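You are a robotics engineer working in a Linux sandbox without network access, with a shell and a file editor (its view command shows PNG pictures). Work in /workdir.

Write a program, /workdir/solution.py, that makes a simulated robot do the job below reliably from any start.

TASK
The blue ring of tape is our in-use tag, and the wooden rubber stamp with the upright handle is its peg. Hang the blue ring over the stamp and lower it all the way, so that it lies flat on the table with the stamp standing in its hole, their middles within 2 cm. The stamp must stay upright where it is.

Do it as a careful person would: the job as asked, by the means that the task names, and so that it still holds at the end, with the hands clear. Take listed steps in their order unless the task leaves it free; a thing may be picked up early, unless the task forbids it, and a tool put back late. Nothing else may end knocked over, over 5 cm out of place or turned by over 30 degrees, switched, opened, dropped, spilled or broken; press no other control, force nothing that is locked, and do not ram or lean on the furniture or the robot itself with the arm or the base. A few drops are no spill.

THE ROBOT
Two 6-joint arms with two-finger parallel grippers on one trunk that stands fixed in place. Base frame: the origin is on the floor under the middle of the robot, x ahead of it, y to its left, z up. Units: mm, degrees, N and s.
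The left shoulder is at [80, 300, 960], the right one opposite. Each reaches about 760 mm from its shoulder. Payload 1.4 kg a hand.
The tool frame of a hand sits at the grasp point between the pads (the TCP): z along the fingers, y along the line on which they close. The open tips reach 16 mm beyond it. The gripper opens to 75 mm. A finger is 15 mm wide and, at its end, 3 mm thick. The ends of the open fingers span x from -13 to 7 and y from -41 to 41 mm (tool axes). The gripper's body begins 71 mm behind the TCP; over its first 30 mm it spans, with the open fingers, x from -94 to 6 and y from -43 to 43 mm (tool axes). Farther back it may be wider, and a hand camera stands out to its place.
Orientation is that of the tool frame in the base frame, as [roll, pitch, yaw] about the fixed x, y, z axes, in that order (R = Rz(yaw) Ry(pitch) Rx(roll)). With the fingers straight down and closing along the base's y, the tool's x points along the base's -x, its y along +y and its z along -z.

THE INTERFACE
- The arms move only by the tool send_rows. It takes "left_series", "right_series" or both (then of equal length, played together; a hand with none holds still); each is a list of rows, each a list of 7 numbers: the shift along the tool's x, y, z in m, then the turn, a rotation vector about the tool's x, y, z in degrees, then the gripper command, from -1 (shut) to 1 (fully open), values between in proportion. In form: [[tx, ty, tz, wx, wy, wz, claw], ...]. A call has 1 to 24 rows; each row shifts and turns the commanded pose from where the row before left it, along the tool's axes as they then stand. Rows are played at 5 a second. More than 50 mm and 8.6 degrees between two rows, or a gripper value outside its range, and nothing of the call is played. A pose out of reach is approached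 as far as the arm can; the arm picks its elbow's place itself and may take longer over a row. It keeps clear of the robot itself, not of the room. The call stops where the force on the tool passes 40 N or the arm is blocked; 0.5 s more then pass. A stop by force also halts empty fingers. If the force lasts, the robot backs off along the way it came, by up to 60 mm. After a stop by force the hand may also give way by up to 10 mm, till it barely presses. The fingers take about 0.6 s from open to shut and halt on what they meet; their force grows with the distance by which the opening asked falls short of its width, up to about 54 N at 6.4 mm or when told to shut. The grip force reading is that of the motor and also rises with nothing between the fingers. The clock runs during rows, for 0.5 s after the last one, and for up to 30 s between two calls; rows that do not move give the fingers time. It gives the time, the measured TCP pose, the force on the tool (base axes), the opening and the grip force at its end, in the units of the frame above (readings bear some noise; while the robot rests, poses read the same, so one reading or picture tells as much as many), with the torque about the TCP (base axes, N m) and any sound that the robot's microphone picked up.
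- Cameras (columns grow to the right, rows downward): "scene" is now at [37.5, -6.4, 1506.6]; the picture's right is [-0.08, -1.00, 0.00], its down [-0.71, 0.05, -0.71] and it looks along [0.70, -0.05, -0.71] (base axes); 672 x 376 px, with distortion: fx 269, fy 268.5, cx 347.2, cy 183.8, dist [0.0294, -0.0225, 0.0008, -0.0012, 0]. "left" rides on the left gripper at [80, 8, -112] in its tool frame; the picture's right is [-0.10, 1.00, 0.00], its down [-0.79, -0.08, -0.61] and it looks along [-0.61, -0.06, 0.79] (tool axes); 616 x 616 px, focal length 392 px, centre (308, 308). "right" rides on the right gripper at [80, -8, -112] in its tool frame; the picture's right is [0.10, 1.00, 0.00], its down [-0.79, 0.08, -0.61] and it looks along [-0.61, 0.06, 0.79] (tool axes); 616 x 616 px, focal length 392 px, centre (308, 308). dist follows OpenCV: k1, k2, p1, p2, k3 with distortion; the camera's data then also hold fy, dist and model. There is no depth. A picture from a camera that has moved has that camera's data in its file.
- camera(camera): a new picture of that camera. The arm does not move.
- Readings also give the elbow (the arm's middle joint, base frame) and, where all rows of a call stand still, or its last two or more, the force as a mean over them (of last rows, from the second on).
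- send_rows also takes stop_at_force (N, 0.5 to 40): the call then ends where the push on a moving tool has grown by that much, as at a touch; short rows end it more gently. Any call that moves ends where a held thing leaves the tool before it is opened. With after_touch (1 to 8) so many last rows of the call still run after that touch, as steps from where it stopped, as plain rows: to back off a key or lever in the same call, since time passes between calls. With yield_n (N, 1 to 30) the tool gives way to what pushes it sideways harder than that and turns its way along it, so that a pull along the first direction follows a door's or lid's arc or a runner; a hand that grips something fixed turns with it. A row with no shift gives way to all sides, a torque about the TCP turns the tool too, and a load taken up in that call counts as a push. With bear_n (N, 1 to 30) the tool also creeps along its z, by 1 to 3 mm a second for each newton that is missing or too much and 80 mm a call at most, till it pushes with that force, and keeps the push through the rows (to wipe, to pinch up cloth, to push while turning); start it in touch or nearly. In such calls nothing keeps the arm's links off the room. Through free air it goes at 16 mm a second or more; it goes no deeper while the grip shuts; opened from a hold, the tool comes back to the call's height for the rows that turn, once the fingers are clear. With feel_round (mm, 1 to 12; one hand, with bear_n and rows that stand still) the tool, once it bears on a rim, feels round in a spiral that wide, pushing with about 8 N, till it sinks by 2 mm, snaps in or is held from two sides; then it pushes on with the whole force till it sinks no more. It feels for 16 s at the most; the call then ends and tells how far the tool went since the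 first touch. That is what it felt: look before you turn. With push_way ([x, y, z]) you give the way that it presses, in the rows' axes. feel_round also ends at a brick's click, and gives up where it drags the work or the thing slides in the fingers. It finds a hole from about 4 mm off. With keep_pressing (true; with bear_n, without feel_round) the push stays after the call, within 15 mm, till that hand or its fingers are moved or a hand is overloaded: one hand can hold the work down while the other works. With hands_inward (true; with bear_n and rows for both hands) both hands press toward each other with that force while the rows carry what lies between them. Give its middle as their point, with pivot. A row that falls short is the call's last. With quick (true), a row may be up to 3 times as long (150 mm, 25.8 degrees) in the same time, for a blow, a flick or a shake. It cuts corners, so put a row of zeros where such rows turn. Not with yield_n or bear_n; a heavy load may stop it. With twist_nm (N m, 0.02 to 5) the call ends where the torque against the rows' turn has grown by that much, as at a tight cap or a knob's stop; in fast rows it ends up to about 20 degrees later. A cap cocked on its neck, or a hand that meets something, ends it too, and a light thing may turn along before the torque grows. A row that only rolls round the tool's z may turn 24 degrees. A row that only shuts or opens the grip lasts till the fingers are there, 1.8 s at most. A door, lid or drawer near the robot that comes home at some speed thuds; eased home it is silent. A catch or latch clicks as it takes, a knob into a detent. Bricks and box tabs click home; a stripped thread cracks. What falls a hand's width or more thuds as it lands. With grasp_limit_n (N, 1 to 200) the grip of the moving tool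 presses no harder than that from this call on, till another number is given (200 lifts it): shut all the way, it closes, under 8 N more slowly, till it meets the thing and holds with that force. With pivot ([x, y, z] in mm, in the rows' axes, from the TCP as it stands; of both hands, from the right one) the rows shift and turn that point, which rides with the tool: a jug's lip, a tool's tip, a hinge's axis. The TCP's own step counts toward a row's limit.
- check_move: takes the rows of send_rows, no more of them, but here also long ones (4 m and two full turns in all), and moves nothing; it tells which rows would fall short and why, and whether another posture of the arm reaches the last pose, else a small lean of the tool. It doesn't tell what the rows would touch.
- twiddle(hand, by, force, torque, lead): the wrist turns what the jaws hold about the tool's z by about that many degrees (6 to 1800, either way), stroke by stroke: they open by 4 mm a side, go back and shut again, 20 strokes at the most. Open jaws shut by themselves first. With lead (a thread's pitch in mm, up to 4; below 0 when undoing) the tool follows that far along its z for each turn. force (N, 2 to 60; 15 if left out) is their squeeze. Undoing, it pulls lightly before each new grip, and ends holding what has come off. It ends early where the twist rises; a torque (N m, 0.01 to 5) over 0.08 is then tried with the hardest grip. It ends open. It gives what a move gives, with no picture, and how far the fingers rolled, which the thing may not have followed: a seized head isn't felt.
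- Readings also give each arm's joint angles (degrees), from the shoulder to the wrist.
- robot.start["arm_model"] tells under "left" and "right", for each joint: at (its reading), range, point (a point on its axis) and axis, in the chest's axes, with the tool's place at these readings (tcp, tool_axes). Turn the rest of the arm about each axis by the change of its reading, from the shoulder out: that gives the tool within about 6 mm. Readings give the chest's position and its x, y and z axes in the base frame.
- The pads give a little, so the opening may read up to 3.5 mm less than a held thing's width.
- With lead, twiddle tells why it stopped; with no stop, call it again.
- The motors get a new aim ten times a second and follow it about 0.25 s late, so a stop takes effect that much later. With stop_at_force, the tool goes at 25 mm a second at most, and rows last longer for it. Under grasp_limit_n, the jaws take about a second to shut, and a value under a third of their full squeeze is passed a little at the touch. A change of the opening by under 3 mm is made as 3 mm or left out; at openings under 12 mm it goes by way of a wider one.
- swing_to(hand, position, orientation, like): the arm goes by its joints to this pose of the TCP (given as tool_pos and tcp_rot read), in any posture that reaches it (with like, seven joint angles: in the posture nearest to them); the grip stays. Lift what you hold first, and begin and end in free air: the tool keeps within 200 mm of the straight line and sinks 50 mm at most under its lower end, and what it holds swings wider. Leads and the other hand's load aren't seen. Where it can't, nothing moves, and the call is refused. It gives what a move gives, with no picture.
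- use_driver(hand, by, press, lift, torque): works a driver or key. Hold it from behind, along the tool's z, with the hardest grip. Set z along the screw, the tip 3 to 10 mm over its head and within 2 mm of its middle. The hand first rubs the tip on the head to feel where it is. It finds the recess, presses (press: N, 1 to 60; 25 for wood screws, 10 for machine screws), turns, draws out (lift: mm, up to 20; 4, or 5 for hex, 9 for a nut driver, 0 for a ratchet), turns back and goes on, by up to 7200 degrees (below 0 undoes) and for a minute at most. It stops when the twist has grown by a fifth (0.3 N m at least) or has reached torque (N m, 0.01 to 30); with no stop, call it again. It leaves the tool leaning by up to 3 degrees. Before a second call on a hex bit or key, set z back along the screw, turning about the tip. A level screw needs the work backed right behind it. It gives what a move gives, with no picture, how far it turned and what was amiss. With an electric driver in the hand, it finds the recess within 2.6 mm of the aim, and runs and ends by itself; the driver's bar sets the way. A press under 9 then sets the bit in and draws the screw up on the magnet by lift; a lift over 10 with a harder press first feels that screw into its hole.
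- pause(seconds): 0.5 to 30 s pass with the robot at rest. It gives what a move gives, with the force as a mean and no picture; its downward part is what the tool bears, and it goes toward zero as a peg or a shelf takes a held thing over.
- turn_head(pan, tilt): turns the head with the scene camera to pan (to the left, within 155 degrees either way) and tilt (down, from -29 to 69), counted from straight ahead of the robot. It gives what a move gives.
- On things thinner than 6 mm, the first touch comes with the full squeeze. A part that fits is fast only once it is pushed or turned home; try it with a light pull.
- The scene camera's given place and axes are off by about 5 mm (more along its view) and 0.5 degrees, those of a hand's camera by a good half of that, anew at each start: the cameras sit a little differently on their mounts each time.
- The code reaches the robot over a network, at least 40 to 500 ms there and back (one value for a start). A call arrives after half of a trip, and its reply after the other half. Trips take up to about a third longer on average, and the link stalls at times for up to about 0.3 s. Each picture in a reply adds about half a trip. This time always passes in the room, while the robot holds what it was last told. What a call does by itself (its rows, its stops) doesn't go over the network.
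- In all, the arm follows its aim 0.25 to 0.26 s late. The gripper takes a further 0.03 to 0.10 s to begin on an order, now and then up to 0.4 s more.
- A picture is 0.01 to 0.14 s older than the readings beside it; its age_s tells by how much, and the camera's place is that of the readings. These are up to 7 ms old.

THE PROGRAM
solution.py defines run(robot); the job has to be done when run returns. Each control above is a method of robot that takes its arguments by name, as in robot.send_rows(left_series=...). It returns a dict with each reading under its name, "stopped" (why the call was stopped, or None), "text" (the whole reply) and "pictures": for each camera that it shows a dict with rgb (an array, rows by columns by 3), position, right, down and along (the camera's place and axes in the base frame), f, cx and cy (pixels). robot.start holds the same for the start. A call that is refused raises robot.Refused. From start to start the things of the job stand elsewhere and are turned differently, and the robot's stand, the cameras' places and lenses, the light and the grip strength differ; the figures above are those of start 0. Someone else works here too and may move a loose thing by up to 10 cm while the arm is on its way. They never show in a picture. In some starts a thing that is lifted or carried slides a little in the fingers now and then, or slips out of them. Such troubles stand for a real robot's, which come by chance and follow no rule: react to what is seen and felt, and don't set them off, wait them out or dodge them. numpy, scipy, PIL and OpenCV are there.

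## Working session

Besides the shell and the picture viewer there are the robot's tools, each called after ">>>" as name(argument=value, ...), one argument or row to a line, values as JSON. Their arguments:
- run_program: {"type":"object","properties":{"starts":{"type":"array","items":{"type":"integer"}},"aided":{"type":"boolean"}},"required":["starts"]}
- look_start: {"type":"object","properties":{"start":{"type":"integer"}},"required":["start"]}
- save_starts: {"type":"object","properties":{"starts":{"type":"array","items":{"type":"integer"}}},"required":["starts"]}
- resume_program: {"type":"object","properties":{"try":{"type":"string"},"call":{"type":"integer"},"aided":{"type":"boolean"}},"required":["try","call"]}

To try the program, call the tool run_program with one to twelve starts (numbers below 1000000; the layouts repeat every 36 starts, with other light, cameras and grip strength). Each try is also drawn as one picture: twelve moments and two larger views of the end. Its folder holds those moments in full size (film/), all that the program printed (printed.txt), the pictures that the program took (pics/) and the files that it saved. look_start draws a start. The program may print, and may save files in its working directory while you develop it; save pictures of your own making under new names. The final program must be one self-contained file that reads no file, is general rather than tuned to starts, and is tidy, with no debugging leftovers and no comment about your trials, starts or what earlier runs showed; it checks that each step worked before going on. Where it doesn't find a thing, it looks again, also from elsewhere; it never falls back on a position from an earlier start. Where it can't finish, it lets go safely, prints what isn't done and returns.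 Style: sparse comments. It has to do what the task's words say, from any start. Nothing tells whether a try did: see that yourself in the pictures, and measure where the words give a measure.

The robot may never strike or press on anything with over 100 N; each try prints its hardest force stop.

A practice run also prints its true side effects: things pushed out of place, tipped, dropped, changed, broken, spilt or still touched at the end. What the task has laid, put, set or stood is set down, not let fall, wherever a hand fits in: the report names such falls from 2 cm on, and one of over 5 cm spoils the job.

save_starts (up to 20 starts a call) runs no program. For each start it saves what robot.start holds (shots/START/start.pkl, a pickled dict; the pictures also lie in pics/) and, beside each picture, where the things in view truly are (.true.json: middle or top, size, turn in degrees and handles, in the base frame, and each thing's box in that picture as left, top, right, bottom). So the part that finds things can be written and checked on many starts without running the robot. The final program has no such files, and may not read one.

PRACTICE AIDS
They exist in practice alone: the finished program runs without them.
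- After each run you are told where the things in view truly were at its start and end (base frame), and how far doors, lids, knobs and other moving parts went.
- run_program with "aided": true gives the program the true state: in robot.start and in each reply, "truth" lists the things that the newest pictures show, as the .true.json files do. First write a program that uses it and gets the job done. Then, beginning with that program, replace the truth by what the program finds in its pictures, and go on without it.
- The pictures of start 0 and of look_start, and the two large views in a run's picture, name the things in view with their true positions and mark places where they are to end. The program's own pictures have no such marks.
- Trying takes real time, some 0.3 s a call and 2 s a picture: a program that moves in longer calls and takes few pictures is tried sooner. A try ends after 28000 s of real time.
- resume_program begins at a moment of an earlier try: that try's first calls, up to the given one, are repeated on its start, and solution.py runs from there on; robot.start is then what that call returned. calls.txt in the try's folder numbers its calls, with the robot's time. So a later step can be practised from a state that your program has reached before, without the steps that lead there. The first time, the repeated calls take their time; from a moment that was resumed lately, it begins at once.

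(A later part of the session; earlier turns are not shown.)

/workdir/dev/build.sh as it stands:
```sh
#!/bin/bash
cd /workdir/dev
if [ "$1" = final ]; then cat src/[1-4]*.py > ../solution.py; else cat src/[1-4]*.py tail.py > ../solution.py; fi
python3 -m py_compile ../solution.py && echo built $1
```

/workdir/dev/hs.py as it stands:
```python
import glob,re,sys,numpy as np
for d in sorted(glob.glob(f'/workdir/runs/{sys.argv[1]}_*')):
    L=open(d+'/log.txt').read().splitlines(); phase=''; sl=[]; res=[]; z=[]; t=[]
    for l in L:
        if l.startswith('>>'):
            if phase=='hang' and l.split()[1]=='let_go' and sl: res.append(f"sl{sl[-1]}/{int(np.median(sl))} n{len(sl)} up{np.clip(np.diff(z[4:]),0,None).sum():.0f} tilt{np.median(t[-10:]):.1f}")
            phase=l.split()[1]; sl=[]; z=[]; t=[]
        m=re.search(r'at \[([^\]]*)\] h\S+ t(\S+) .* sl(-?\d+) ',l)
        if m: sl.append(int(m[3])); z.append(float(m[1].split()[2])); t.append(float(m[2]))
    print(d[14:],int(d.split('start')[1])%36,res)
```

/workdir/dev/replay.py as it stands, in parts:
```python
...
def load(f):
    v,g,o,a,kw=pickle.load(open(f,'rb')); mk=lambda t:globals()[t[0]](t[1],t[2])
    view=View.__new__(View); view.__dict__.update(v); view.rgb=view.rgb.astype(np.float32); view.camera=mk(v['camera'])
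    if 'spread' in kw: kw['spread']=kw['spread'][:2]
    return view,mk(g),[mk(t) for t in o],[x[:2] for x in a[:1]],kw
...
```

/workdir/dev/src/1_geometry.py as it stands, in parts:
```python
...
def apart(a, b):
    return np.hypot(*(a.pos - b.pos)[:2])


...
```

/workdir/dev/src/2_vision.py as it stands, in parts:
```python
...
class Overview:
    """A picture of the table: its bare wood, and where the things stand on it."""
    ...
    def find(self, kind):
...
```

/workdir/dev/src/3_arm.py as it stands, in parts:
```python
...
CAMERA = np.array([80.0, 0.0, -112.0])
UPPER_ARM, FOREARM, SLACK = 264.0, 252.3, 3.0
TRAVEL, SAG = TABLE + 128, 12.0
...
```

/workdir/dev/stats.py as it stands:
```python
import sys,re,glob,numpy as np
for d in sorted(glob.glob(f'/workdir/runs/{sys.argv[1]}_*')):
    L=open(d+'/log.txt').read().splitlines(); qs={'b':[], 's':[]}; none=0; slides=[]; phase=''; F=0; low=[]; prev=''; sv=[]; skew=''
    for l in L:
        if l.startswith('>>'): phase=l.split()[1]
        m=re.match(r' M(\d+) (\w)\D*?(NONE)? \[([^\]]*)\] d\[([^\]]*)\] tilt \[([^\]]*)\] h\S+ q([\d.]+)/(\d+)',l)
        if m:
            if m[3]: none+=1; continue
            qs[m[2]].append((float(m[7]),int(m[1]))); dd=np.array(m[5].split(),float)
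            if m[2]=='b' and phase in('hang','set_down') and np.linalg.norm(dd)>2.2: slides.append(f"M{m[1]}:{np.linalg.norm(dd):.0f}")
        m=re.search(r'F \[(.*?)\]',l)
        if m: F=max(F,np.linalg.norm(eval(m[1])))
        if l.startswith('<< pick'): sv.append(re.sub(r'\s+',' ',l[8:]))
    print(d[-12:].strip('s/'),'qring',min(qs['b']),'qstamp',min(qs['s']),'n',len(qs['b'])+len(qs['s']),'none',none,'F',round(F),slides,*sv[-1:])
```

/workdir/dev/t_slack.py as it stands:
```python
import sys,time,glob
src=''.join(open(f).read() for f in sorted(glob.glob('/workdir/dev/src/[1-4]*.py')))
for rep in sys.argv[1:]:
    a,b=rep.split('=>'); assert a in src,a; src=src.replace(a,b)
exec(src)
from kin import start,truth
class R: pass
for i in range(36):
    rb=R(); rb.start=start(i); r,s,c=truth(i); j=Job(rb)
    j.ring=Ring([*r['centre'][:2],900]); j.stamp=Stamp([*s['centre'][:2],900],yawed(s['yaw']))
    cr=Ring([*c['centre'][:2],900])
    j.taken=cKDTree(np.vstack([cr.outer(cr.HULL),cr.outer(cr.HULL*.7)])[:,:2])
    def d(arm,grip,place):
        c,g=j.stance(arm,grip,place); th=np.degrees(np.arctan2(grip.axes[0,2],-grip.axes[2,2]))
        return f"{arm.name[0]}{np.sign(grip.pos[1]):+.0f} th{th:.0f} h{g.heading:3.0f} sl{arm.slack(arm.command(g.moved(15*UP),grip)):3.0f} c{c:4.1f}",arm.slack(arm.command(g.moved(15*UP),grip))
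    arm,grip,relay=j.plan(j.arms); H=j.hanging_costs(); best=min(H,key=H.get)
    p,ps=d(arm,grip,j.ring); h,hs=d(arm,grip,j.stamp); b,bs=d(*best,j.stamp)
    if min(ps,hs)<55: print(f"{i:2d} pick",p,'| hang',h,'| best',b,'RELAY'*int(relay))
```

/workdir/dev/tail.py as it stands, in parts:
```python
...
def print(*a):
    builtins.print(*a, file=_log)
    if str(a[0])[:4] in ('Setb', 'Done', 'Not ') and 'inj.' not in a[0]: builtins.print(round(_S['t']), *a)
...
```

```bash
cd /workdir/dev; echo BASE; python3 t_slack.py; echo NEW; python3 t_slack.py 'shortfall(slack, 40, 13)=>shortfall(slack, 52, 12)'; echo; python3 hs.py 017; python3 hs.py 012; python3 hs.py 014
```

```text
BASE
 0 pick r+1 th45 h 15 sl108 c 0.0 | hang r+1 th45 h 65 sl 51 c 0.6 | best l-1 th45 h-65 sl 50 c 0.6 
 6 pick r+1 th48 h 30 sl 37 c 0.6 | hang r+1 th48 h 59 sl  1 c10.3 | best l-1 th45 h-62 sl 41 c 0.9 RELAY
 7 pick r+1 th48 h 38 sl 77 c 0.6 | hang r+1 th48 h 57 sl 16 c 5.1 | best l-1 th45 h-64 sl 37 c 0.9 
 8 pick r+1 th45 h 24 sl 40 c 0.0 | hang r+1 th45 h 67 sl 69 c 0.4 | best r+1 th45 h 67 sl 69 c 0.4 
 9 pick r+1 th48 h 32 sl 99 c 0.6 | hang r+1 th48 h 63 sl 35 c 1.2 | best l-1 th45 h-66 sl 53 c 0.8 
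11 pick r+1 th51 h 13 sl 87 c 2.0 | hang r+1 th51 h 59 sl 15 c 6.6 | best l-1 th51 h-61 sl 31 c 3.4 
12 pick r+1 th45 h 20 sl 93 c 0.0 | hang r+1 th45 h 66 sl 45 c 0.4 | best r+1 th45 h 66 sl 45 c 0.4 
13 pick r+1 th45 h  9 sl 39 c 0.0 | hang r+1 th45 h 63 sl 67 c 0.7 | best l-1 th45 h-63 sl 41 c 0.5 
15 pick r+1 th45 h 16 sl 51 c 0.0 | hang r+1 th45 h 65 sl 85 c 0.5 | best r+1 th45 h 65 sl 85 c 0.5 
16 pick l-1 th45 h-49 sl 39 c 0.1 | hang l-1 th45 h-64 sl 62 c 1.0 | best l-1 th45 h-64 sl 62 c 1.0 
17 pick r+1 th45 h 16 sl 62 c 0.0 | hang r+1 th45 h 59 sl 30 c 1.8 | best r+1 th48 h 64 sl 35 c 1.5 
23 pick r+1 th48 h 23 sl 47 c 0.5 | hang r+1 th48 h 61 sl 24 c 2.6 | best l-1 th45 h-63 sl 73 c 0.9 
25 pick r+1 th48 h 19 sl 89 c 0.5 | hang r+1 th48 h 58 sl 21 c 3.7 | best l-1 th51 h-58 sl 32 c 3.5 
28 pick r+1 th45 h 13 sl141 c 0.0 | hang r+1 th45 h 66 sl 37 c 0.7 | best r+1 th45 h 66 sl 37 c 0.7 
31 pick r+1 th45 h 13 sl145 c 0.0 | hang r+1 th45 h 65 sl 45 c 0.5 | best r+1 th45 h 65 sl 45 c 0.5 
32 pick l-1 th48 h-50 sl 37 c 0.6 | hang l-1 th48 h-61 sl 42 c 1.7 | best l-1 th45 h-61 sl 33 c 1.6 
33 pick r+1 th45 h 28 sl155 c 0.0 | hang r+1 th45 h 65 sl 45 c 0.5 | best r+1 th45 h 65 sl 45 c 0.5 
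35 pick l-1 th45 h-40 sl 53 c 0.0 | hang l-1 th45 h-67 sl 56 c 0.8 | best l-1 th45 h-67 sl 56 c 0.8 
NEW
 0 pick r+1 th45 h 15 sl108 c 0.0 | hang r+1 th45 h 65 sl 51 c 0.6 | best r+1 th45 h 65 sl 51 c 0.6 
 6 pick r+1 th48 h 35 sl 39 c 1.8 | hang r+1 th48 h 59 sl  1 c19.3 | best l-1 th48 h-62 sl 51 c 1.4 RELAY
 7 pick r-1 th45 h 23 sl 56 c 0.0 | hang r-1 th45 h 12 sl  5 c25.1 | best l-1 th48 h-64 sl 48 c 1.4 RELAY
 8 pick r+1 th45 h 29 sl 42 c 0.9 | hang r+1 th45 h 67 sl 69 c 0.4 | best r+1 th45 h 67 sl 69 c 0.4 
 9 pick r+1 th48 h 32 sl 99 c 0.6 | hang r+1 th48 h 58 sl 38 c 3.0 | best l-1 th45 h-66 sl 53 c 0.8 
11 pick r-1 th45 h 13 sl 62 c 0.0 | hang r-1 th45 h  9 sl -5 c131.8 | best l-1 th51 h-56 sl 36 c 5.5 RELAY
12 pick r+1 th45 h 20 sl 93 c 0.0 | hang r+1 th45 h 61 sl 47 c 0.8 | best r+1 th45 h 61 sl 47 c 0.8 
13 pick r+1 th45 h 24 sl 48 c 0.2 | hang r+1 th45 h 63 sl 67 c 0.7 | best r+1 th45 h 63 sl 67 c 0.7 
15 pick r+1 th45 h 16 sl 51 c 0.0 | hang r+1 th45 h 65 sl 85 c 0.5 | best r+1 th45 h 65 sl 85 c 0.5 
16 pick l-1 th45 h-59 sl 42 c 1.0 | hang l-1 th45 h-64 sl 62 c 1.0 | best l-1 th45 h-64 sl 62 c 1.0 
17 pick r+1 th48 h 16 sl 75 c 0.5 | hang r+1 th48 h 59 sl 41 c 2.5 | best r+1 th48 h 59 sl 41 c 2.5 
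23 pick r+1 th51 h 23 sl 59 c 2.0 | hang r+1 th51 h 61 sl 35 c 4.5 | best l-1 th45 h-63 sl 73 c 0.9 
25 pick r+1 th51 h 19 sl101 c 2.0 | hang r+1 th51 h 58 sl 32 c 5.9 | best l-1 th51 h-58 sl 32 c 5.8 
28 pick r+1 th45 h 13 sl141 c 0.0 | hang r+1 th45 h 61 sl 40 c 1.6 | best l-1 th45 h-63 sl 52 c 0.7 
31 pick r+1 th45 h 13 sl145 c 0.0 | hang r+1 th45 h 65 sl 45 c 0.8 | best l-1 th45 h-62 sl 88 c 0.8 
32 pick l-1 th48 h-50 sl 37 c 2.1 | hang l-1 th48 h-56 sl 49 c 2.4 | best l-1 th48 h-56 sl 49 c 2.4 
33 pick r+1 th45 h 28 sl155 c 0.0 | hang r+1 th45 h 65 sl 45 c 0.8 | best r+1 th45 h 65 sl 45 c 0.8 
35 pick l-1 th45 h-40 sl 53 c 0.0 | hang l-1 th45 h-67 sl 56 c 0.8 | best l-1 th45 h-67 sl 56 c 0.8 

017_start115 7 ['sl9/3 n25 up114 tilt1.1']
017_start187 7 ['sl9/3 n37 up124 tilt1.1']
017_start43 7 ['sl64/46 n23 up15 tilt0.4']
017_start47 11 ['sl3/3 n36 up78 tilt1.9']
017_start79 7 ['sl16/5 n25 up54 tilt0.4']
017_start83 11 ['sl3/3 n52 up127 tilt2.1']
012_start38 2 ['sl156/135 n22 up6 tilt0.3']
012_start39 3 ['sl90/76 n17 up0 tilt0.2']
012_start40 4 ['sl135/114 n18 up0 tilt0.2']
012_start41 5 ['sl118/102 n21 up2 tilt0.2']
012_start44 8 ['sl31/18 n24 up24 tilt0.3']
012_start45 9 ['sl34/16 n27 up42 tilt0.2']
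012_start46 10 ['sl66/49 n24 up4 tilt0.3']
012_start47 11 ['sl18/6 n26 up38 tilt0.3']
012_start48 12 ['sl42/30 n27 up28 tilt0.3']
012_start49 13 ['sl65/50 n23 up8 tilt0.3']
012_start50 14 ['sl53/34 n22 up2 tilt0.2']
012_start53 17 ['sl25/13 n22 up15 tilt0.3']
014_start123 15 ['sl98/82 n24 up4 tilt0.2']
014_start124 16 ['sl81/63 n20 up4 tilt0.2']
014_start126 18 ['sl164/147 n23 up0 tilt0.2']
014_start127 19 ['sl86/71 n21 up6 tilt0.3']
014_start128 20 ['sl82/67 n24 up9 tilt0.3']
014_start129 21 ['sl178/147 n21 up0 tilt0.2']
014_start130 22 ['sl105/87 n18 up0 tilt0.2']
014_start131 23 ['sl28/15 n23 up8 tilt0.3']
014_start132 24 ['sl102/80 n18 up4 tilt0.4']
014_start134 26 ['sl81/69 n21 up4 tilt0.3']
014_start135 27 ['sl60/48 n23 up9 tilt0.3']
014_start136 28 ['sl53/36 n18 up0 tilt0.2']
```

```bash
cd /workdir/dev; sed -i 's/shortfall(slack, 40, 13)/shortfall(slack, 52, 12)/' src/4_job.py; sed -i 's/UPPER_ARM, FOREARM, SLACK = 264.0, 252.3, 3.0/UPPER_ARM, FOREARM, SLACK = 264.0, 252.3, 8.0/' src/3_arm.py; grep -n "slack\|SLACK" src/*.py; python3 t_moved.py; ./build.sh; tail -3 ../solution.py; ls ../runs | sed 's/.*start//' | sort -n | uniq | tr '\n' ' '
```

```text
src/3_arm.py:5:UPPER_ARM, FOREARM, SLACK = 264.0, 252.3, 8.0
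src/3_arm.py:54:    def slack(self, tool):
src/3_arm.py:68:        reached = self.slack(self.command(goal.moved(0, leans))) > SLACK
src/3_arm.py:151:        while self.slack(self.command(goal)) < 10 and apart(goal, thing) < 300:
src/4_job.py:57:        slack = arm.slack(arm.command(goals.moved(15 * UP), grip))
src/4_job.py:58:        cost = ((OFF_RADIAL / 45) ** 2 + shortfall(slack, 52, 12) + UNFIT * (slack < -3)
6 [718. -96.] the blue ring is out of reach
6 [710. -21.] the blue ring is out of reach
8 [ 742. -111.] the blue ring is out of reach
23 [700. -15.] the blue ring is out of reach
355 relay 0.07323943661971831 unfit 0.011267605633802818
built
_run = run
def run(robot):
    _run(_Spy(robot))
0 1 6 7 16 21 25 32 38 39 40 41 43 44 45 46 47 48 49 50 53 72 73 74 75 76 77 79 80 81 82 83 84 85 86 115 123 124 126 127 128 129 130 131 132 134 135 136 137 138 139 141 142 143 150 151 155 161 165 176 180 181 183 185 187 189 192 196 201 207 210 213 
```

>>> run_program(
  starts=[222,223,227,233,239,241,248,225,224,187,83,244],
  aided=true,
)

```text
start 222: the program ran to its end; ended at 176 s after 113 calls; force stops 0; side effects: none; picture: runs/018_start222/film.png
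truly, at the start (base frame, mm): masking tape middle [649.0, -82.0, 912.0], turned 113.0 degrees; work table top [970.0, 350.0, 900.0], turned -90.0 degrees; rubber stamp middle [616.0, 70.0, 939.0], turned -90.0 degrees; masking tape middle [750.0, 260.0, 912.0], turned -90.0 degrees
truly, at the end (base frame, mm): masking tape middle [615.0, 68.0, 912.0], turned 119.0 degrees; work table top [970.0, 350.0, 900.0], turned -90.0 degrees; rubber stamp middle [616.0, 70.0, 939.0], turned -90.0 degrees
176 Done: the blue ring lies flat round the stamp.

start 223: the program ran to its end; ended at 100 s after 73 calls; force stops 0; side effects: none; picture: runs/018_start223/film.png
truly, at the start (base frame, mm): masking tape middle [601.0, -73.0, 912.0], turned -10.0 degrees; work table top [820.0, 300.0, 900.0], turned -90.0 degrees; rubber stamp middle [611.0, 49.0, 939.0], turned -90.0 degrees; masking tape middle [600.0, 210.0, 912.0], turned -90.0 degrees
truly, at the end (base frame, mm): masking tape middle [613.0, 51.0, 912.0], turned 10.0 degrees; work table top [820.0, 300.0, 900.0], turned -90.0 degrees; rubber stamp middle [611.0, 49.0, 939.0], turned -90.0 degrees
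100 Done: the blue ring lies flat round the stamp.

start 227: the program ran to its end; ended at 141 s after 114 calls; force stops 0; side effects: none; picture: runs/018_start227/film.png
truly, at the start (base frame, mm): masking tape middle [626.0, -174.0, 912.0], turned -45.0 degrees; work table top [870.0, 300.0, 900.0], turned -90.0 degrees; rubber stamp middle [638.0, 24.0, 939.0], turned -90.0 degrees; masking tape middle [650.0, 210.0, 912.0], turned -90.0 degrees
truly, at the end (base frame, mm): masking tape middle [638.0, 22.0, 912.0], turned -23.0 degrees; work table top [870.0, 300.0, 900.0], turned -90.0 degrees; rubber stamp middle [638.0, 24.0, 939.0], turned -90.0 degrees
141 Done: the blue ring lies flat round the stamp.

start 233: the program ran to its end; ended at 79 s after 68 calls; force stops 0; side effects: none; picture: runs/018_start233/film.png
truly, at the start (base frame, mm): masking tape middle [634.0, -189.0, 912.0], turned -74.0 degrees; work table top [870.0, 300.0, 900.0], turned -90.0 degrees; rubber stamp middle [627.0, -51.0, 939.0], turned -90.0 degrees; masking tape middle [650.0, 210.0, 912.0], turned -90.0 degrees
truly, at the end (base frame, mm): masking tape middle [629.0, -48.0, 912.0], turned -32.0 degrees; work table top [870.0, 300.0, 900.0], turned -90.0 degrees; rubber stamp middle [628.0, -51.0, 939.0], turned -91.0 degrees
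79 Done: the blue ring lies flat round the stamp.

start 239: the program ran to its end; ended at 186 s after 142 calls; force stops 0; side effects: none; picture: runs/018_start239/film.png
truly, at the start (base frame, mm): masking tape middle [623.0, -64.0, 912.0], turned 4.0 degrees; work table top [870.0, 300.0, 900.0], turned -90.0 degrees; rubber stamp middle [581.0, 78.0, 939.0], turned -90.0 degrees; masking tape middle [650.0, 210.0, 912.0], turned -90.0 degrees
truly, at the end (base frame, mm): masking tape middle [579.0, 75.0, 912.0], turned -22.0 degrees; work table top [870.0, 300.0, 900.0], turned -90.0 degrees; rubber stamp middle [581.0, 78.0, 939.0], turned -90.0 degrees
110 Setback: the ring slid in the fingers as it was lifted.
186 Done: the blue ring lies flat round the stamp.

start 241: the program ran to its end; ended at 82 s after 64 calls; force stops 0; side effects: none; picture: runs/018_start241/film.png
truly, at the start (base frame, mm): masking tape middle [594.0, -118.0, 912.0], turned -116.0 degrees; work table top [870.0, 250.0, 900.0], turned -90.0 degrees; rubber stamp middle [630.0, 0.0, 939.0], turned -90.0 degrees; masking tape middle [650.0, 160.0, 912.0], turned -90.0 degrees
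truly, at the end (base frame, mm): masking tape middle [632.0, 1.0, 912.0], turned -79.0 degrees; work table top [870.0, 250.0, 900.0], turned -90.0 degrees; rubber stamp middle [630.0, 0.0, 939.0], turned -90.0 degrees
82 Done: the blue ring lies flat round the stamp.

start 248: the program ran to its end; ended at 156 s after 100 calls; force stops 0; side effects: none; picture: runs/018_start248/film.png
truly, at the start (base frame, mm): masking tape middle [577.0, -60.0, 912.0], turned 3.0 degrees; work table top [870.0, 350.0, 900.0], turned -90.0 degrees; rubber stamp middle [640.0, 132.0, 939.0], turned -90.0 degrees; masking tape middle [650.0, 260.0, 912.0], turned -90.0 degrees
truly, at the end (base frame, mm): masking tape middle [638.0, 132.0, 912.0], turned -8.0 degrees; work table top [870.0, 350.0, 900.0], turned -90.0 degrees; rubber stamp middle [640.0, 132.0, 939.0], turned -90.0 degrees
48 Setback: the ring slipped out of the fingers.
156 Done: the blue ring lies flat round the stamp.

start 225: the program ran to its end; ended at 85 s after 74 calls; force stops 0; side effects: none; picture: runs/018_start225/film.png
truly, at the start (base frame, mm): masking tape middle [579.0, -86.0, 912.0], turned 130.0 degrees; work table top [870.0, 300.0, 900.0], turned -90.0 degrees; rubber stamp middle [589.0, 41.0, 939.0], turned -90.0 degrees; masking tape middle [650.0, 210.0, 912.0], turned -90.0 degrees
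truly, at the end (base frame, mm): masking tape middle [589.0, 44.0, 912.0], turned 156.0 degrees; work table top [870.0, 300.0, 900.0], turned -90.0 degrees; rubber stamp middle [589.0, 41.0, 939.0], turned -90.0 degrees
85 Done: the blue ring lies flat round the stamp.

start 224: the program ran to its end; ended at 83 s after 67 calls; force stops 0; side effects: none; picture: runs/018_start224/film.png
truly, at the start (base frame, mm): masking tape middle [655.0, -156.0, 912.0], turned 129.0 degrees; work table top [870.0, 300.0, 900.0], turned -90.0 degrees; rubber stamp middle [526.0, 45.0, 939.0], turned -90.0 degrees; masking tape middle [650.0, 210.0, 912.0], turned -90.0 degrees
truly, at the end (base frame, mm): masking tape middle [528.0, 45.0, 912.0], turned 162.0 degrees; work table top [870.0, 300.0, 900.0], turned -90.0 degrees; rubber stamp middle [526.0, 45.0, 939.0], turned -90.0 degrees
83 Done: the blue ring lies flat round the stamp.

start 187: the program ran to its end; ended at 168 s after 114 calls; force stops 0; side effects: none; picture: runs/018_start187/film.png
truly, at the start (base frame, mm): masking tape middle [601.0, -73.0, 912.0], turned -10.0 degrees; work table top [820.0, 300.0, 900.0], turned -90.0 degrees; rubber stamp middle [611.0, 49.0, 939.0], turned -90.0 degrees; masking tape middle [600.0, 210.0, 912.0], turned -90.0 degrees
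truly, at the end (base frame, mm): masking tape middle [611.0, 48.0, 912.0], turned -12.0 degrees; work table top [820.0, 300.0, 900.0], turned -90.0 degrees; rubber stamp middle [611.0, 49.0, 939.0], turned -90.0 degrees
168 Done: the blue ring lies flat round the stamp.

start 83: the program ran to its end; ended at 163 s after 119 calls; force stops 0; side effects: none; picture: runs/018_start83/film.png
truly, at the start (base frame, mm): masking tape middle [626.0, -174.0, 912.0], turned -45.0 degrees; work table top [870.0, 300.0, 900.0], turned -90.0 degrees; rubber stamp middle [638.0, 24.0, 939.0], turned -90.0 degrees; masking tape middle [650.0, 210.0, 912.0], turned -90.0 degrees
truly, at the end (base frame, mm): masking tape middle [640.0, 22.0, 912.0], turned -37.0 degrees; work table top [870.0, 300.0, 900.0], turned -90.0 degrees; rubber stamp middle [638.0, 24.0, 939.0], turned -90.0 degrees
163 Done: the blue ring lies flat round the stamp.

start 244: the program ran to its end; ended at 88 s after 66 calls; force stops 0; side effects: none; picture: runs/018_start244/film.png
truly, at the start (base frame, mm): masking tape middle [540.0, -189.0, 912.0], turned -136.0 degrees; work table top [820.0, 300.0, 900.0], turned -90.0 degrees; rubber stamp middle [583.0, 17.0, 939.0], turned -90.0 degrees; masking tape middle [600.0, 210.0, 912.0], turned -90.0 degrees
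truly, at the end (base frame, mm): masking tape middle [583.0, 20.0, 912.0], turned -99.0 degrees; work table top [820.0, 300.0, 900.0], turned -90.0 degrees; rubber stamp middle [583.0, 17.0, 939.0], turned -90.0 degrees
88 Done: the blue ring lies flat round the stamp.
```

```bash
cd /workdir/dev; python3 hs.py 018; python3 stats.py 018; cat ../runs/018_start223/log.txt | grep -v '^   ' | cut -c1-200 | head -50
```

```text
018_start187 7 ['sl26/15 n25 up37 tilt0.2']
018_start222 6 ['sl66/47 n19 up1 tilt0.3']
018_start223 7 ['sl34/23 n25 up16 tilt0.3']
018_start224 8 ['sl59/38 n24 up4 tilt0.2']
018_start225 9 ['sl32/21 n30 up9 tilt0.3']
018_start227 11 ['sl36/20 n20 up18 tilt0.4']
018_start233 17 ['sl37/29 n24 up4 tilt0.5']
018_start239 23 ['sl91/71 n17 up0 tilt0.3']
018_start241 25 ['sl30/18 n21 up2 tilt0.3']
018_start244 28 ['sl50/36 n22 up7 tilt0.4']
018_start248 32 ['sl48/34 n30 up24 tilt0.3']
018_start83 11 ['sl54/39 n23 up15 tilt0.3']
018_start187 qring (0.94, 11) qstamp (0.86, 23) n 27 none 0 F 17 ['M12:4', 'M18:2'] left grip [ -4.7 -45. 23.2] [ 0.2 -48.4 -0.1] skew [-2.5 0.3 2.5]
018_start222 qring (0.88, 12) qstamp (0.86, 16) n 26 none 0 F 16 ['M13:3'] left grip [-10.2 -46.7 23.4] [ -0.1 -50.9 0. ] skew [-1.9 -0.1 2. ]
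018_start223 qring (0.88, 16) qstamp (0.76, 7) n 19 none 0 F 16 [] right grip [-0.1 47.6 21.6] [ 0.6 -50.8 -0.3] skew [-0.4 4.4 0.6]
018_start224 qring (0.91, 8) qstamp (0.86, 7) n 17 none 0 F 17 [] right grip [-0.8 45.7 20.4] [ 0.2 -45.3 -0.1] skew [-2. -0.1 2.1]
018_start225 qring (0.95, 16) qstamp (0.94, 7) n 19 none 0 F 14 [] right grip [ 0.3 46. 21.1] [ 0.7 -48.1 -0.3] skew [ 0.2 -1.4 -0.2]
018_start227 qring (0.87, 11) qstamp (0.95, 19) n 23 none 0 F 17 [] left grip [ -2.3 -48.3 19.4] [ 0.1 -48. -0. ] skew [ 0.1 3.8 -0.2]
018_start233 qring (0.92, 6) qstamp (0.93, 7) n 17 none 0 F 14 [] right grip [-3.7 44.3 20.5] [ 0. -47.7 -0. ] skew [ 0.9 -1.1 -1. ]
018_start239 qring (0.91, 4) qstamp (0.9, 24) n 28 none 0 F 15 ['M17:2'] left grip [ -7.3 -45.6 21. ] [ -0.2 -44.9 0.1] skew [-0.3 4.8 0.3]
018_start241 qring (0.93, 15) qstamp (0.79, 7) n 17 none 0 F 15 ['M8:2', 'M10:2'] right grip [ 1.9 46.5 21. ] [ -0.3 -51. 0.1] skew [-0.7 -0.2 0.7]
018_start244 qring (0.89, 14) qstamp (0.91, 9) n 17 none 0 F 16 ['M6:2', 'M8:3'] right grip [-0.1 46.4 22.3] [ 0. -44.8 -0. ] skew [ 2.2 5. -2.2]
018_start248 qring (0.91, 21) qstamp (0.89, 20) n 24 none 0 F 15 [] left grip [ -1.6 -43.7 21.4] [ 0.1 -48.3 -0. ] skew [-0.1 3.4 -0. ]
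018_start83 qring (0.84, 12) qstamp (0.94, 20) n 24 none 0 F 14 [] left grip [-11.8 -49.5 25.1] [ 0.1 -51.2 -0. ] skew [-0.5 4. 0.6]
>> survey 0
<< survey [604.9 -72.  900. ] [616.5  49.3 900. ] -100 [mask [601.0, -73.0, 912.0] t0] [rubb [611.0, 49.0, 939.0] t0 y-90.0]
>> plan 14.2
<< plan right [ -5.  -46.5  21.5] [  0. -45.   0.] relay
>> examine 14.2
 M1 blue ring  [611.3 -65.6 921.2] d[ 6.4  6.3 21.2] tilt [-4.3 -1.7] h2 q0.99/324 0.2s [mask [601.0, -73.0, 912.0] t0] [rubb [611.0, 49.0, 939.0] t0 y-90.0] [mask [600.0, 210.0, 912.0] t0]
 M2 stamp  [610.6  55.  913.3] d[-2.4  3.4  2.6] tilt [ 0.1 -0.2] h-90 q0.96/253 0.9s [mask [601.0, -73.0, 912.0] t0] [rubb [611.0, 49.0, 939.0] t0 y-90.0] [mask [600.0, 210.0, 912.0] t0]
<< examine done False apart 125.0 dz -2.6
>> plan 28.1
<< plan right [-5.  46.5 21.5] [  0. -51.   0.] 
>> pick 28.1
 M3 blue ring  [600.  -71.4 915.4] d[-1.5 -1.8  4.7] tilt [-0.4  0.6] h2 q1.00/252 0.1s [mask [601.0, -73.0, 912.0] t0] [rubb [611.0, 49.0, 939.0] t0 y-90.0] [mask [600.0, 210.0, 912.0] t0] [foam [995
 M4 blue ring  [598.4 -69.2 914.2] d[-1.1  1.5 -0.6] tilt [0.1 0.1] h2 q0.96/159 0.1s [mask [601.0, -73.0, 912.0] t0] [rubb [611.0, 49.0, 939.0] t0 y-90.0] [mask [600.0, 210.0, 912.0] t0] [foam [995.0
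 M5 blue ring  [597.9 -74.1 946.6] d[-1.1 -5.2  0.6] tilt [-0.8  0.3] h2 q0.92/128 0.0s [mask [600.0, -78.0, 943.0] t1] [rubb [611.0, 49.0, 939.0] t0 y-90.0] [mask [600.0, 210.0, 912.0] t0] [foam [995
<< pick right grip [-0.1 47.6 21.6] [  0.6 -50.8  -0.3] skew [-0.4  4.4  0.6]
>> hang 46.8
 M6 blue ring  [ 598.6   36.9 1021.3] d[ 0.1  0.2 -1.3] tilt [-0.5 -0.4] h63 q0.98/131 1.1s [mask [598.0, 29.0, 1018.0] t2] [rubb [611.0, 49.0, 939.0] t0 y-90.0] [mask [600.0, 210.0, 912.0] t0]
 M7 stamp  [613.7  55.7 915.5] d[3.  0.7 2.2] tilt [-0.8  1. ] h-90 q0.76/147 0.3s [mask [598.0, 29.0, 1018.0] t2] [rubb [611.0, 49.0, 939.0] t0 y-90.0] [mask [600.0, 210.0, 912.0] t0]
 M8 blue ring  [610.6  60.  989.3] d[-0.4 -0.1  1.3] tilt [-1.4 -0.6] h63 q0.98/129 0.0s [mask [610.0, 51.0, 985.0] t1] [rubb [611.0, 49.0, 939.0] t0 y-90.0] [mask [600.0, 210.0, 912.0] t0] [foam [995
 M9 stamp  [611.1  57.8 916.5] d[-0.7 -0.1  1.8] tilt [-0.1 -0.1] h-91 q0.92/137 0.0s [mask [610.0, 51.0, 985.0] t1] [rubb [611.0, 49.0, 939.0] t0 y-90.0] [mask [600.0, 210.0, 912.0] t0] [foam [995.0,
 M10 blue ring  [608.3  56.3 963.4] d[-0.4  0.3  0.5] tilt [0.4 0.3] h63 q0.95/111 0.0s [mask [608.0, 50.0, 960.0] t1] [rubb [611.0, 49.0, 939.0] t0 y-90.0] [mask [600.0, 210.0, 912.0] t0] [foam [995.
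 M11 stamp  [611.2  56.1 916. ] d[ 0.3 -1.6 -0.5] tilt [ 0.1 -0.2] h-91 q0.91/178 0.0s [mask [608.0, 50.0, 960.0] t1] [rubb [611.0, 49.0, 939.0] t0 y-90.0] [mask [600.0, 210.0, 912.0] t0] [foam [995.0
 M12 blue ring  [610.1  56.2 945.7] d[-0.1 -0.7 -0.5] tilt [-0.1 -0.1] h63 q0.95/112 0.0s [mask [610.0, 52.0, 941.0] t0] [rubb [611.0, 49.0, 939.0] t0 y-90.0] [mask [600.0, 210.0, 912.0] t0] [foam [99
 M13 stamp  [611.7  53.8 916.8] d[ 0.3 -2.1  0.6] tilt [-0.3  0.2] h-91 q0.94/113 0.0s [mask [610.0, 52.0, 941.0] t0] [rubb [611.0, 49.0, 939.0] t0 y-90.0] [mask [600.0, 210.0, 912.0] t0] [foam [995.0
 M14 blue ring  [610.3  54.8 945.4] d[-0.5  0.2  0.1] tilt [ 0.1 -0.2] h63 q0.98/110 0.0s [mask [610.0, 50.0, 941.0] t0] [rubb [611.0, 49.0, 939.0] t0 y-90.0] [mask [600.0, 210.0, 912.0] t0] [foam [99
 M15 stamp  [611.6  54.4 916.7] d[0.1 0.5 0.3] tilt [-0.1 -0.1] h-91 q0.93/107 0.0s [mask [610.0, 50.0, 941.0] t0] [rubb [611.0, 49.0, 939.0] t0 y-90.0] [mask [600.0, 210.0, 912.0] t0] [foam [995.0, 2
 M16 blue ring  [611.3  53.9 927.8] d[ 1.1 -1.3  0.1] tilt [-0.3  0. ] h63 q0.88/121 0.0s [mask [612.0, 49.0, 925.0] t0] [rubb [611.0, 49.0, 939.0] t0 y-90.0] [mask [600.0, 210.0, 912.0] t0] [foam [99
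 M17 blue ring  [611.3  57.8 916.3] d[ 0.1  0.8 -0.2] tilt [-0.4 -0.5] h63 q0.92/121 0.0s [mask [613.0, 51.0, 913.0] t1] [rubb [611.0, 49.0, 939.0] t0 y-90.0] [mask [600.0, 210.0, 912.0] t0] [foam [99
>> let_go 77.6
<< hang skews [array([0., 0., 0.]), array([-1.3,  4.3,  1.7])]
>> examine 86.0
 M18 blue ring  [610.8  60.5 914.9] d[-0.5  2.7 -1.4] tilt [ 0.8 -2.1] h63 q0.96/305 0.1s [mask [613.0, 51.0, 912.0] t0] [rubb [611.0, 49.0, 939.0] t0 y-90.0] [mask [600.0, 210.0, 912.0] t0]
 M19 stamp  [613.   52.2 913.7] d[ 0.1 -0.1 -1.3] tilt [-0.4 -0.4] h-91 q0.96/158 0.8s [mask [613.0, 51.0, 912.0] t0] [rubb [611.0, 49.0, 939.0] t0 y-90.0] [mask [600.0, 210.0, 912.0] t0]
<< examine done True apart 3.6 dz 0.2
Done: the blue ring lies flat round the stamp.
```

```bash
cd /workdir/dev; cat replay.py | head -40; cat faults.py; cat mkfault.py; cat t_scene.py
```

```text
import sys,time,glob,pickle
exec(''.join(open(f).read() for f in sorted(glob.glob('/workdir/dev/src/[1-4]*.py'))))
np.set_printoptions(precision=1,suppress=True,linewidth=200)
def load(f):
    v,g,o,a,kw=pickle.load(open(f,'rb')); mk=lambda t:globals()[t[0]](t[1],t[2])
    view=View.__new__(View); view.__dict__.update(v); view.rgb=view.rgb.astype(np.float32); view.camera=mk(v['camera'])
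    if 'spread' in kw: kw['spread']=kw['spread'][:2]
    return view,mk(g),[mk(t) for t in o],[x[:2] for x in a[:1]],kw
def quality(view,th,others):
    _,uv,n,k=visible_edges(view,th,others)
    if not len(uv): return 0,0
    m,w=match_edges(view,uv,n,k,2); ok=(w>0)&(np.linalg.norm(m-uv,axis=1)<1); return round(ok.mean(),2),len(uv)
if __name__=='__main__':
  for f in sorted(glob.glob(f'/workdir/runs/{sys.argv[1]}/m*.pkl')):
    if sys.argv[2:] and str(int(f[-6:-4])) not in sys.argv[2:]: continue
    view,g,o,a,kw=load(f); t0=time.time(); r=measure(view,g,o,*a,**kw); th=r or g
    print(f[-7:-4],g.NAME,'NONE' if r is None else '',th.pos,'d',th.pos-g.pos,np.degrees(th.axes[:2,2]),round(th.heading),quality(view,th,o),round(time.time()-t0,2))

# ================= development fault injection =================
import os, zlib
_mode = {}
_run2 = run
_hang, _steer, _pick, _carry = Job.hang, Arm.steer, Job.pick, Arm.carry
def run(robot):
    T = [t for t in robot.start['truth'] if 'stamp' in t['name']][0]
    key = (int(T['centre'][0]), int(T['centre'][1]))
    _mode.update(m=MODES.get(key), used=False, n=0)
    builtins.print('mode', _mode['m'], key)
    _run2(robot)
def _drop(arm):
    _mode['used'] = True; print('!! injected drop'); arm.jaws = 40
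    arm.robot.send_rows(**{arm.name + '_series': [[0, 0, 0, 0, 0, 0, 0.1]] * 4})
    arm.jaws = 0; arm.held = None; arm.send([arm.aim] * 4)
    raise Trouble('injected drop')
def _fsteer(arm, goal, step, within=2.0, tries=4):
    m = _mode['m']
    if m and m[0] == 'drop' and not _mode['used'] and _mode.get('hanging') and goal.pos[2] - _mode['job'].stamp.pos[2] < m[1] + 8:
        _steer(arm, goal @ Pose((m[2], m[3], 0)), step, within, tries); _drop(arm)
    return _steer(arm, goal, step, within, tries)
def _fhang(job, arm):
    m = _mode['m']; _mode.update(job=job, hanging=True)
    if m and m[0] == 'stamp' and not _mode['used']:
        _mode['used'] = True; job.stamp = job.stamp.moved(np.array([m[1], m[2], 0.]))
    if m and m[0] == 'slid' and not _mode['used']:
        _mode['used'] = True; _mode['hanging'] = False; raise Trouble('injected slide')
    try: return _hang(job, arm)
    finally: _mode['hanging'] = False
def _fpick(job, arm, grip):
    m = _mode['m']
    if m and m[0] == 'ring' and not _mode['used']:
        _mode['used'] = True; job.ring = job.ring.moved(np.array([m[1], m[2], 0.]))
    return _pick(job, arm, grip)
Arm.steer, Job.hang, Job.pick = _fsteer, _fhang, _fpick
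_rise = Arm.rise
_rng = np.random.default_rng()
def _frise(arm, height=TRAVEL):
    m = _mode['m']
    if m and m[0] == 'slip' and arm.held and _mode['n'] < m[1] and arm.at.pos[2] < height - 40:
        _mode['n'] += 1; before = arm.at.pos
        goal = arm.aimed.moved((height - arm.at.pos[2]) * UP); st = arm.aimed
        k = _rng.integers(0, 3); claw = (arm.opening + 4.5) / 37.5 - 1
        poses = [arm.aim] + [arm.command(arm.leaned(st.moved(t * (goal.pos - st.pos)))) for t in (1/3, 2/3, 1, 1, 1, 1)]
        rows = [[*(a.inner(b.pos) / 1000).tolist(), *twist(a.axes.T @ b.axes).tolist(), claw if i >= k else -1] for i, (a, b) in enumerate(zip(poses, poses[1:]))]
        arm.read(arm.robot.send_rows(**{arm.name + '_series': rows})); arm.aim = arm.reading; arm.held = None
        arm.robot.pause(seconds=2); T = arm.robot.camera(camera='scene')['truth']
        builtins.print('slip', k, before[:2].round(), [(t['name'][:4], t['centre'], t.get('tilt')) for t in T if t['name'][:4] in ('mask', 'rubb')][:2])
        raise Trouble('inj')
    return _rise(arm, height)
Arm.rise = _frise
import json,sys,glob
modes=eval(sys.argv[1]); M={}
for s,m in modes.items():
    T=json.load(open(glob.glob(f'/workdir/shots/{s%36}/pics/*scene.true.json')[0]))['things']
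    t=[t for t in T if 'stamp' in t['name']][0]; M[(int(t['centre'][0]),int(t['centre'][1]))]=m
open('/workdir/solution.py','a').write(f'\nMODES={M!r}\n'+open('/workdir/dev/faults.py').read())
print(list(modes))
import sys,time
exec(open('src/1_geometry.py').read()+open('src/2_vision.py').read())
from kin import start,truth
np.set_printoptions(precision=1,suppress=True,linewidth=200)
ims=[]
for i in range(int(sys.argv[1]),int(sys.argv[2])):
    v=View(start(i)['pictures']['scene']); r,s,c=truth(i); t0=time.time(); o=Overview(v)
    log=[]; L=o.likeness
    def rec(g,reach):
        m=L(g,reach); log.append(m); return m
    o.likeness=rec; out=[]; T=[]
    for kind,t in ((Ring,r),(Stamp,s)):
        log.clear(); th=o.find(kind)
        good=max([m[0] for m in log if np.linalg.norm(m[1].pos[:2]-t['centre'][:2])<35],default=-1)
        bad=max([m for m in log if np.linalg.norm(m[1].pos[:2]-t['centre'][:2])>=35],key=lambda m:m[0])
        out.append(f"{good:.2f} bad {bad[0]:.2f} {bad[1].pos[:2].round()} err {None if th is None else (th.pos[:2]-t['centre'][:2],round(th.heading))}")
        if th: T.append(th)
    print(i,*out,round(time.time()-t0,1),sep=' | ')
    taken,roomy=o.chart(T)
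    im=v.rgb.astype(np.uint8)[...,::-1].copy(); im[o.wood==0]//=2
    for P,c in((taken,(0,0,255)),(roomy,(0,255,0))):
        for u in v.project(P).round().astype(int):
            if 0<=u[0]<672 and 0<=u[1]<376: im[u[1],u[0]]=c
    ims.append(im)
cv2.imwrite(f'/workdir/view/sc{sys.argv[1]}.png',np.vstack([np.hstack(ims[i:i+3]) for i in range(0,len(ims),3)]))
```

```bash
cd /workdir/dev; cat > t_handfind.py <<'EOF'
from replay import *
import sys
for d in sorted(glob.glob('/workdir/runs/018_*'))[:8]:
    for n in (1,2):
        view,g,o,a,kw=load(f'{d}/m0{n}.pkl'); t0=time.time(); ov=Overview(view); out=[]
        for th in (g,o[0]):
            f=ov.find(type(th)); out.append(f"{th.NAME} {None if f is None else (f.pos-th.pos)[:2]}")
        print(d[-8:],n,*out,round(time.time()-t0,1),sep=' | ')
EOF
python3 t_handfind.py; python3 mm.py 018_start223 1 2 2>&1 | tail -2; cat mm.py
```

```text
start187 | 1 | blue ring [33.1 23.4] | stamp None | 3.8
start187 | 2 | stamp None | blue ring None | 4.7
start222 | 1 | blue ring [14.7 12.4] | stamp [27.7 33.4] | 4.2
start222 | 2 | stamp None | blue ring None | 4.3
start223 | 1 | blue ring [33.8 14.8] | stamp None | 3.7
start223 | 2 | stamp None | blue ring None | 4.6
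start224 | 1 | blue ring [1.4 7.1] | stamp None | 3.2
start224 | 2 | stamp None | blue ring None | 4.6
start225 | 1 | blue ring [-11.1 -10.6] | stamp None | 4.4
start225 | 2 | stamp None | blue ring None | 4.6
start227 | 1 | blue ring [-22.1  -6.8] | stamp None | 3.0
start227 | 2 | stamp None | blue ring None | 4.5
start233 | 1 | blue ring [-10.4 -10.8] | stamp None | 3.2
start233 | 2 | stamp None | blue ring None | 3.3
start239 | 1 | blue ring [14.8  7.9] | stamp [20.  11.4] | 3.1
start239 | 2 | stamp None | blue ring None | 4.7
import sys,cv2,numpy as np
d=sys.argv[1]; I=[]
for n in sys.argv[2:]:
    im=cv2.imread(f'/workdir/runs/{d}/m{int(n):02d}.jpg'); im=cv2.resize(im,(640,640),interpolation=cv2.INTER_AREA); cv2.putText(im,n,(5,620),0,0.8,(0,0,255),2); I.append(im)
while len(I)%3 and len(I)>3: I.append(I[0]*0)
cv2.imwrite('/workdir/view/a.png',np.vstack([np.hstack(I[i:i+3]) for i in range(0,len(I),3)]))
```

View /workdir/view/a.png

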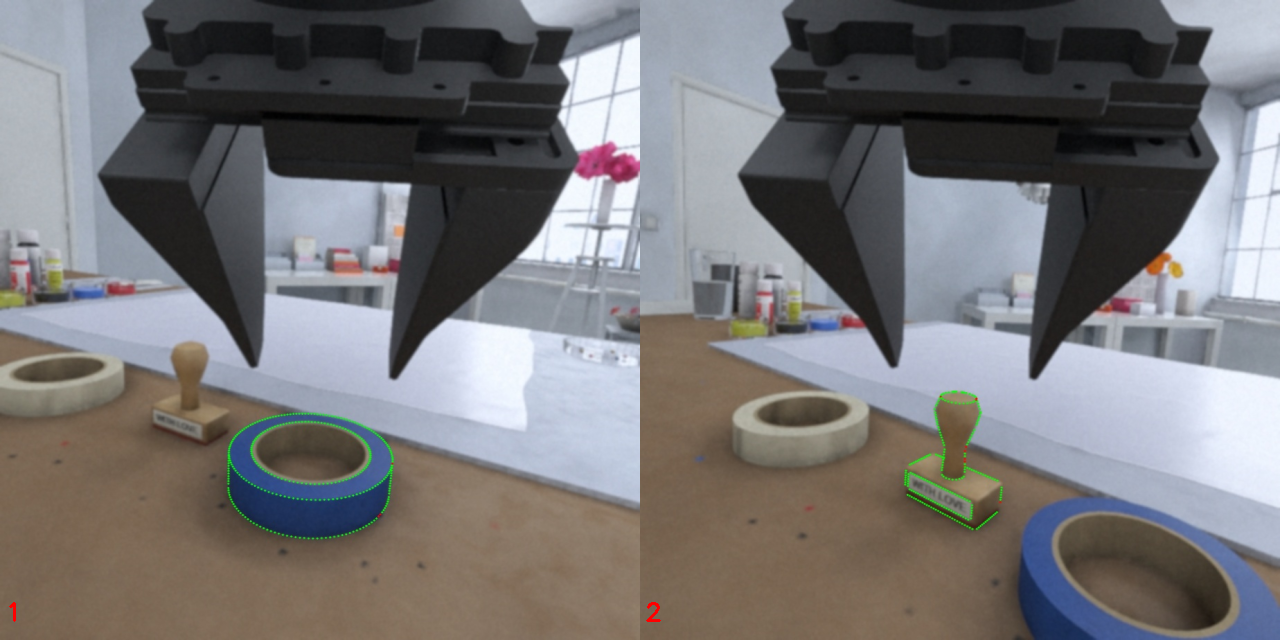

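```bash
cd /workdir/dev; cat > t_handfind.py <<'EOF'
from replay import *
import sys
def shrink(view,k):
    if k==1: return view
    view.rgb=cv2.GaussianBlur(cv2.resize(view.rgb,None,fx=1/k,fy=1/k,interpolation=cv2.INTER_AREA),(0,0),0.7); view.focal=view.focal/k; view.centre=(view.centre+.5)/k-.5; return view
for d in sorted(glob.glob('/workdir/runs/018_*'))[:8]:
    for n in (1,2):
      out=[]
      for k in (1,3):
        view,g,o,a,kw=load(f'{d}/m0{n}.pkl'); t0=time.time(); view=shrink(view,k); ov=Overview(view)
        log=[]; L=ov.likeness
        def rec(g,reach):
            m=L(g,reach); log.append(m); return m
        ov.likeness=rec
        th=g if n==2 else o[0]
        f=ov.find(Stamp)
        good=max([m for m in log if apart(m[1],th)<60],key=lambda m:m[0],default=(-1,th)); bad=max([m for m in log if apart(m[1],th)>=60],key=lambda m:m[0])
        out.append(f"{good[0]:.2f} {(good[1].pos-th.pos)[:2]} h{good[1].heading:.0f} bad {bad[0]:.2f} {time.time()-t0:.1f}s")
      print(d[-8:],n,*out,sep=' | ')
EOF
python3 t_handfind.py
```

```text
start187 | 1 | -1.00 [0. 0.] h-100 bad 0.65 3.5s | -1.00 [0. 0.] h-100 bad 0.80 1.4s
start187 | 2 | 0.72 [21.  18.6] h-80 bad 0.52 4.4s | 0.82 [22.1 19.5] h-80 bad 0.64 1.6s
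start222 | 1 | 0.73 [27.7 33.4] h-100 bad 0.48 4.0s | 0.85 [27.7 33.4] h-100 bad 0.58 1.2s
start222 | 2 | 0.67 [-0.9  4.5] h-80 bad 0.44 4.0s | 0.81 [0.  5.2] h-80 bad 0.61 1.3s
start223 | 1 | 0.46 [40.4 42.8] h120 bad 0.68 3.2s | 0.57 [42.5 41.8] h100 bad 0.81 1.4s
start223 | 2 | 0.72 [16.9 16.8] h-80 bad 0.51 4.4s | 0.81 [17.5 18.2] h-80 bad 0.63 1.7s
start224 | 1 | -1.00 [0. 0.] h-80 bad 0.34 3.4s | -1.00 [0. 0.] h-80 bad 0.40 1.3s
start224 | 2 | 0.77 [ 6.6 -0.6] h-80 bad 0.46 4.2s | 0.82 [3.5 0.6] h-80 bad 0.66 1.9s
start225 | 1 | 0.71 [-17.2 -17.6] h-80 bad 0.42 3.8s | 0.84 [-19.3 -20.1] h-80 bad 0.50 1.7s
start225 | 2 | 0.68 [-5.2 -6.5] h-80 bad 0.50 4.2s | 0.80 [-4.3 -5.3] h-80 bad 0.67 1.7s
start227 | 1 | 0.63 [-35.  -30.6] h-100 bad 0.35 2.7s | 0.72 [-33.8 -29.5] h-100 bad 0.40 1.1s
start227 | 2 | 0.68 [-22.5 -13.7] h-80 bad 0.51 4.1s | 0.80 [-22.2 -12.7] h-80 bad 0.60 1.4s
start233 | 1 | 0.68 [-6.4 -7.8] h-100 bad 0.36 3.0s | 0.79 [-7.6 -8.7] h-100 bad 0.43 1.3s
start233 | 2 | 0.64 [-12.4  -1.4] h-100 bad 0.44 3.0s | 0.78 [-11.1  -1.4] h-100 bad 0.50 1.4s
start239 | 1 | 0.73 [20.  11.4] h-100 bad 0.48 2.8s | 0.84 [19.1  9.5] h-100 bad 0.57 1.8s
start239 | 2 | 0.70 [0.4 4.1] h-100 bad 0.41 4.5s | 0.83 [-0.1  4.6] h-100 bad 0.61 1.9s
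```

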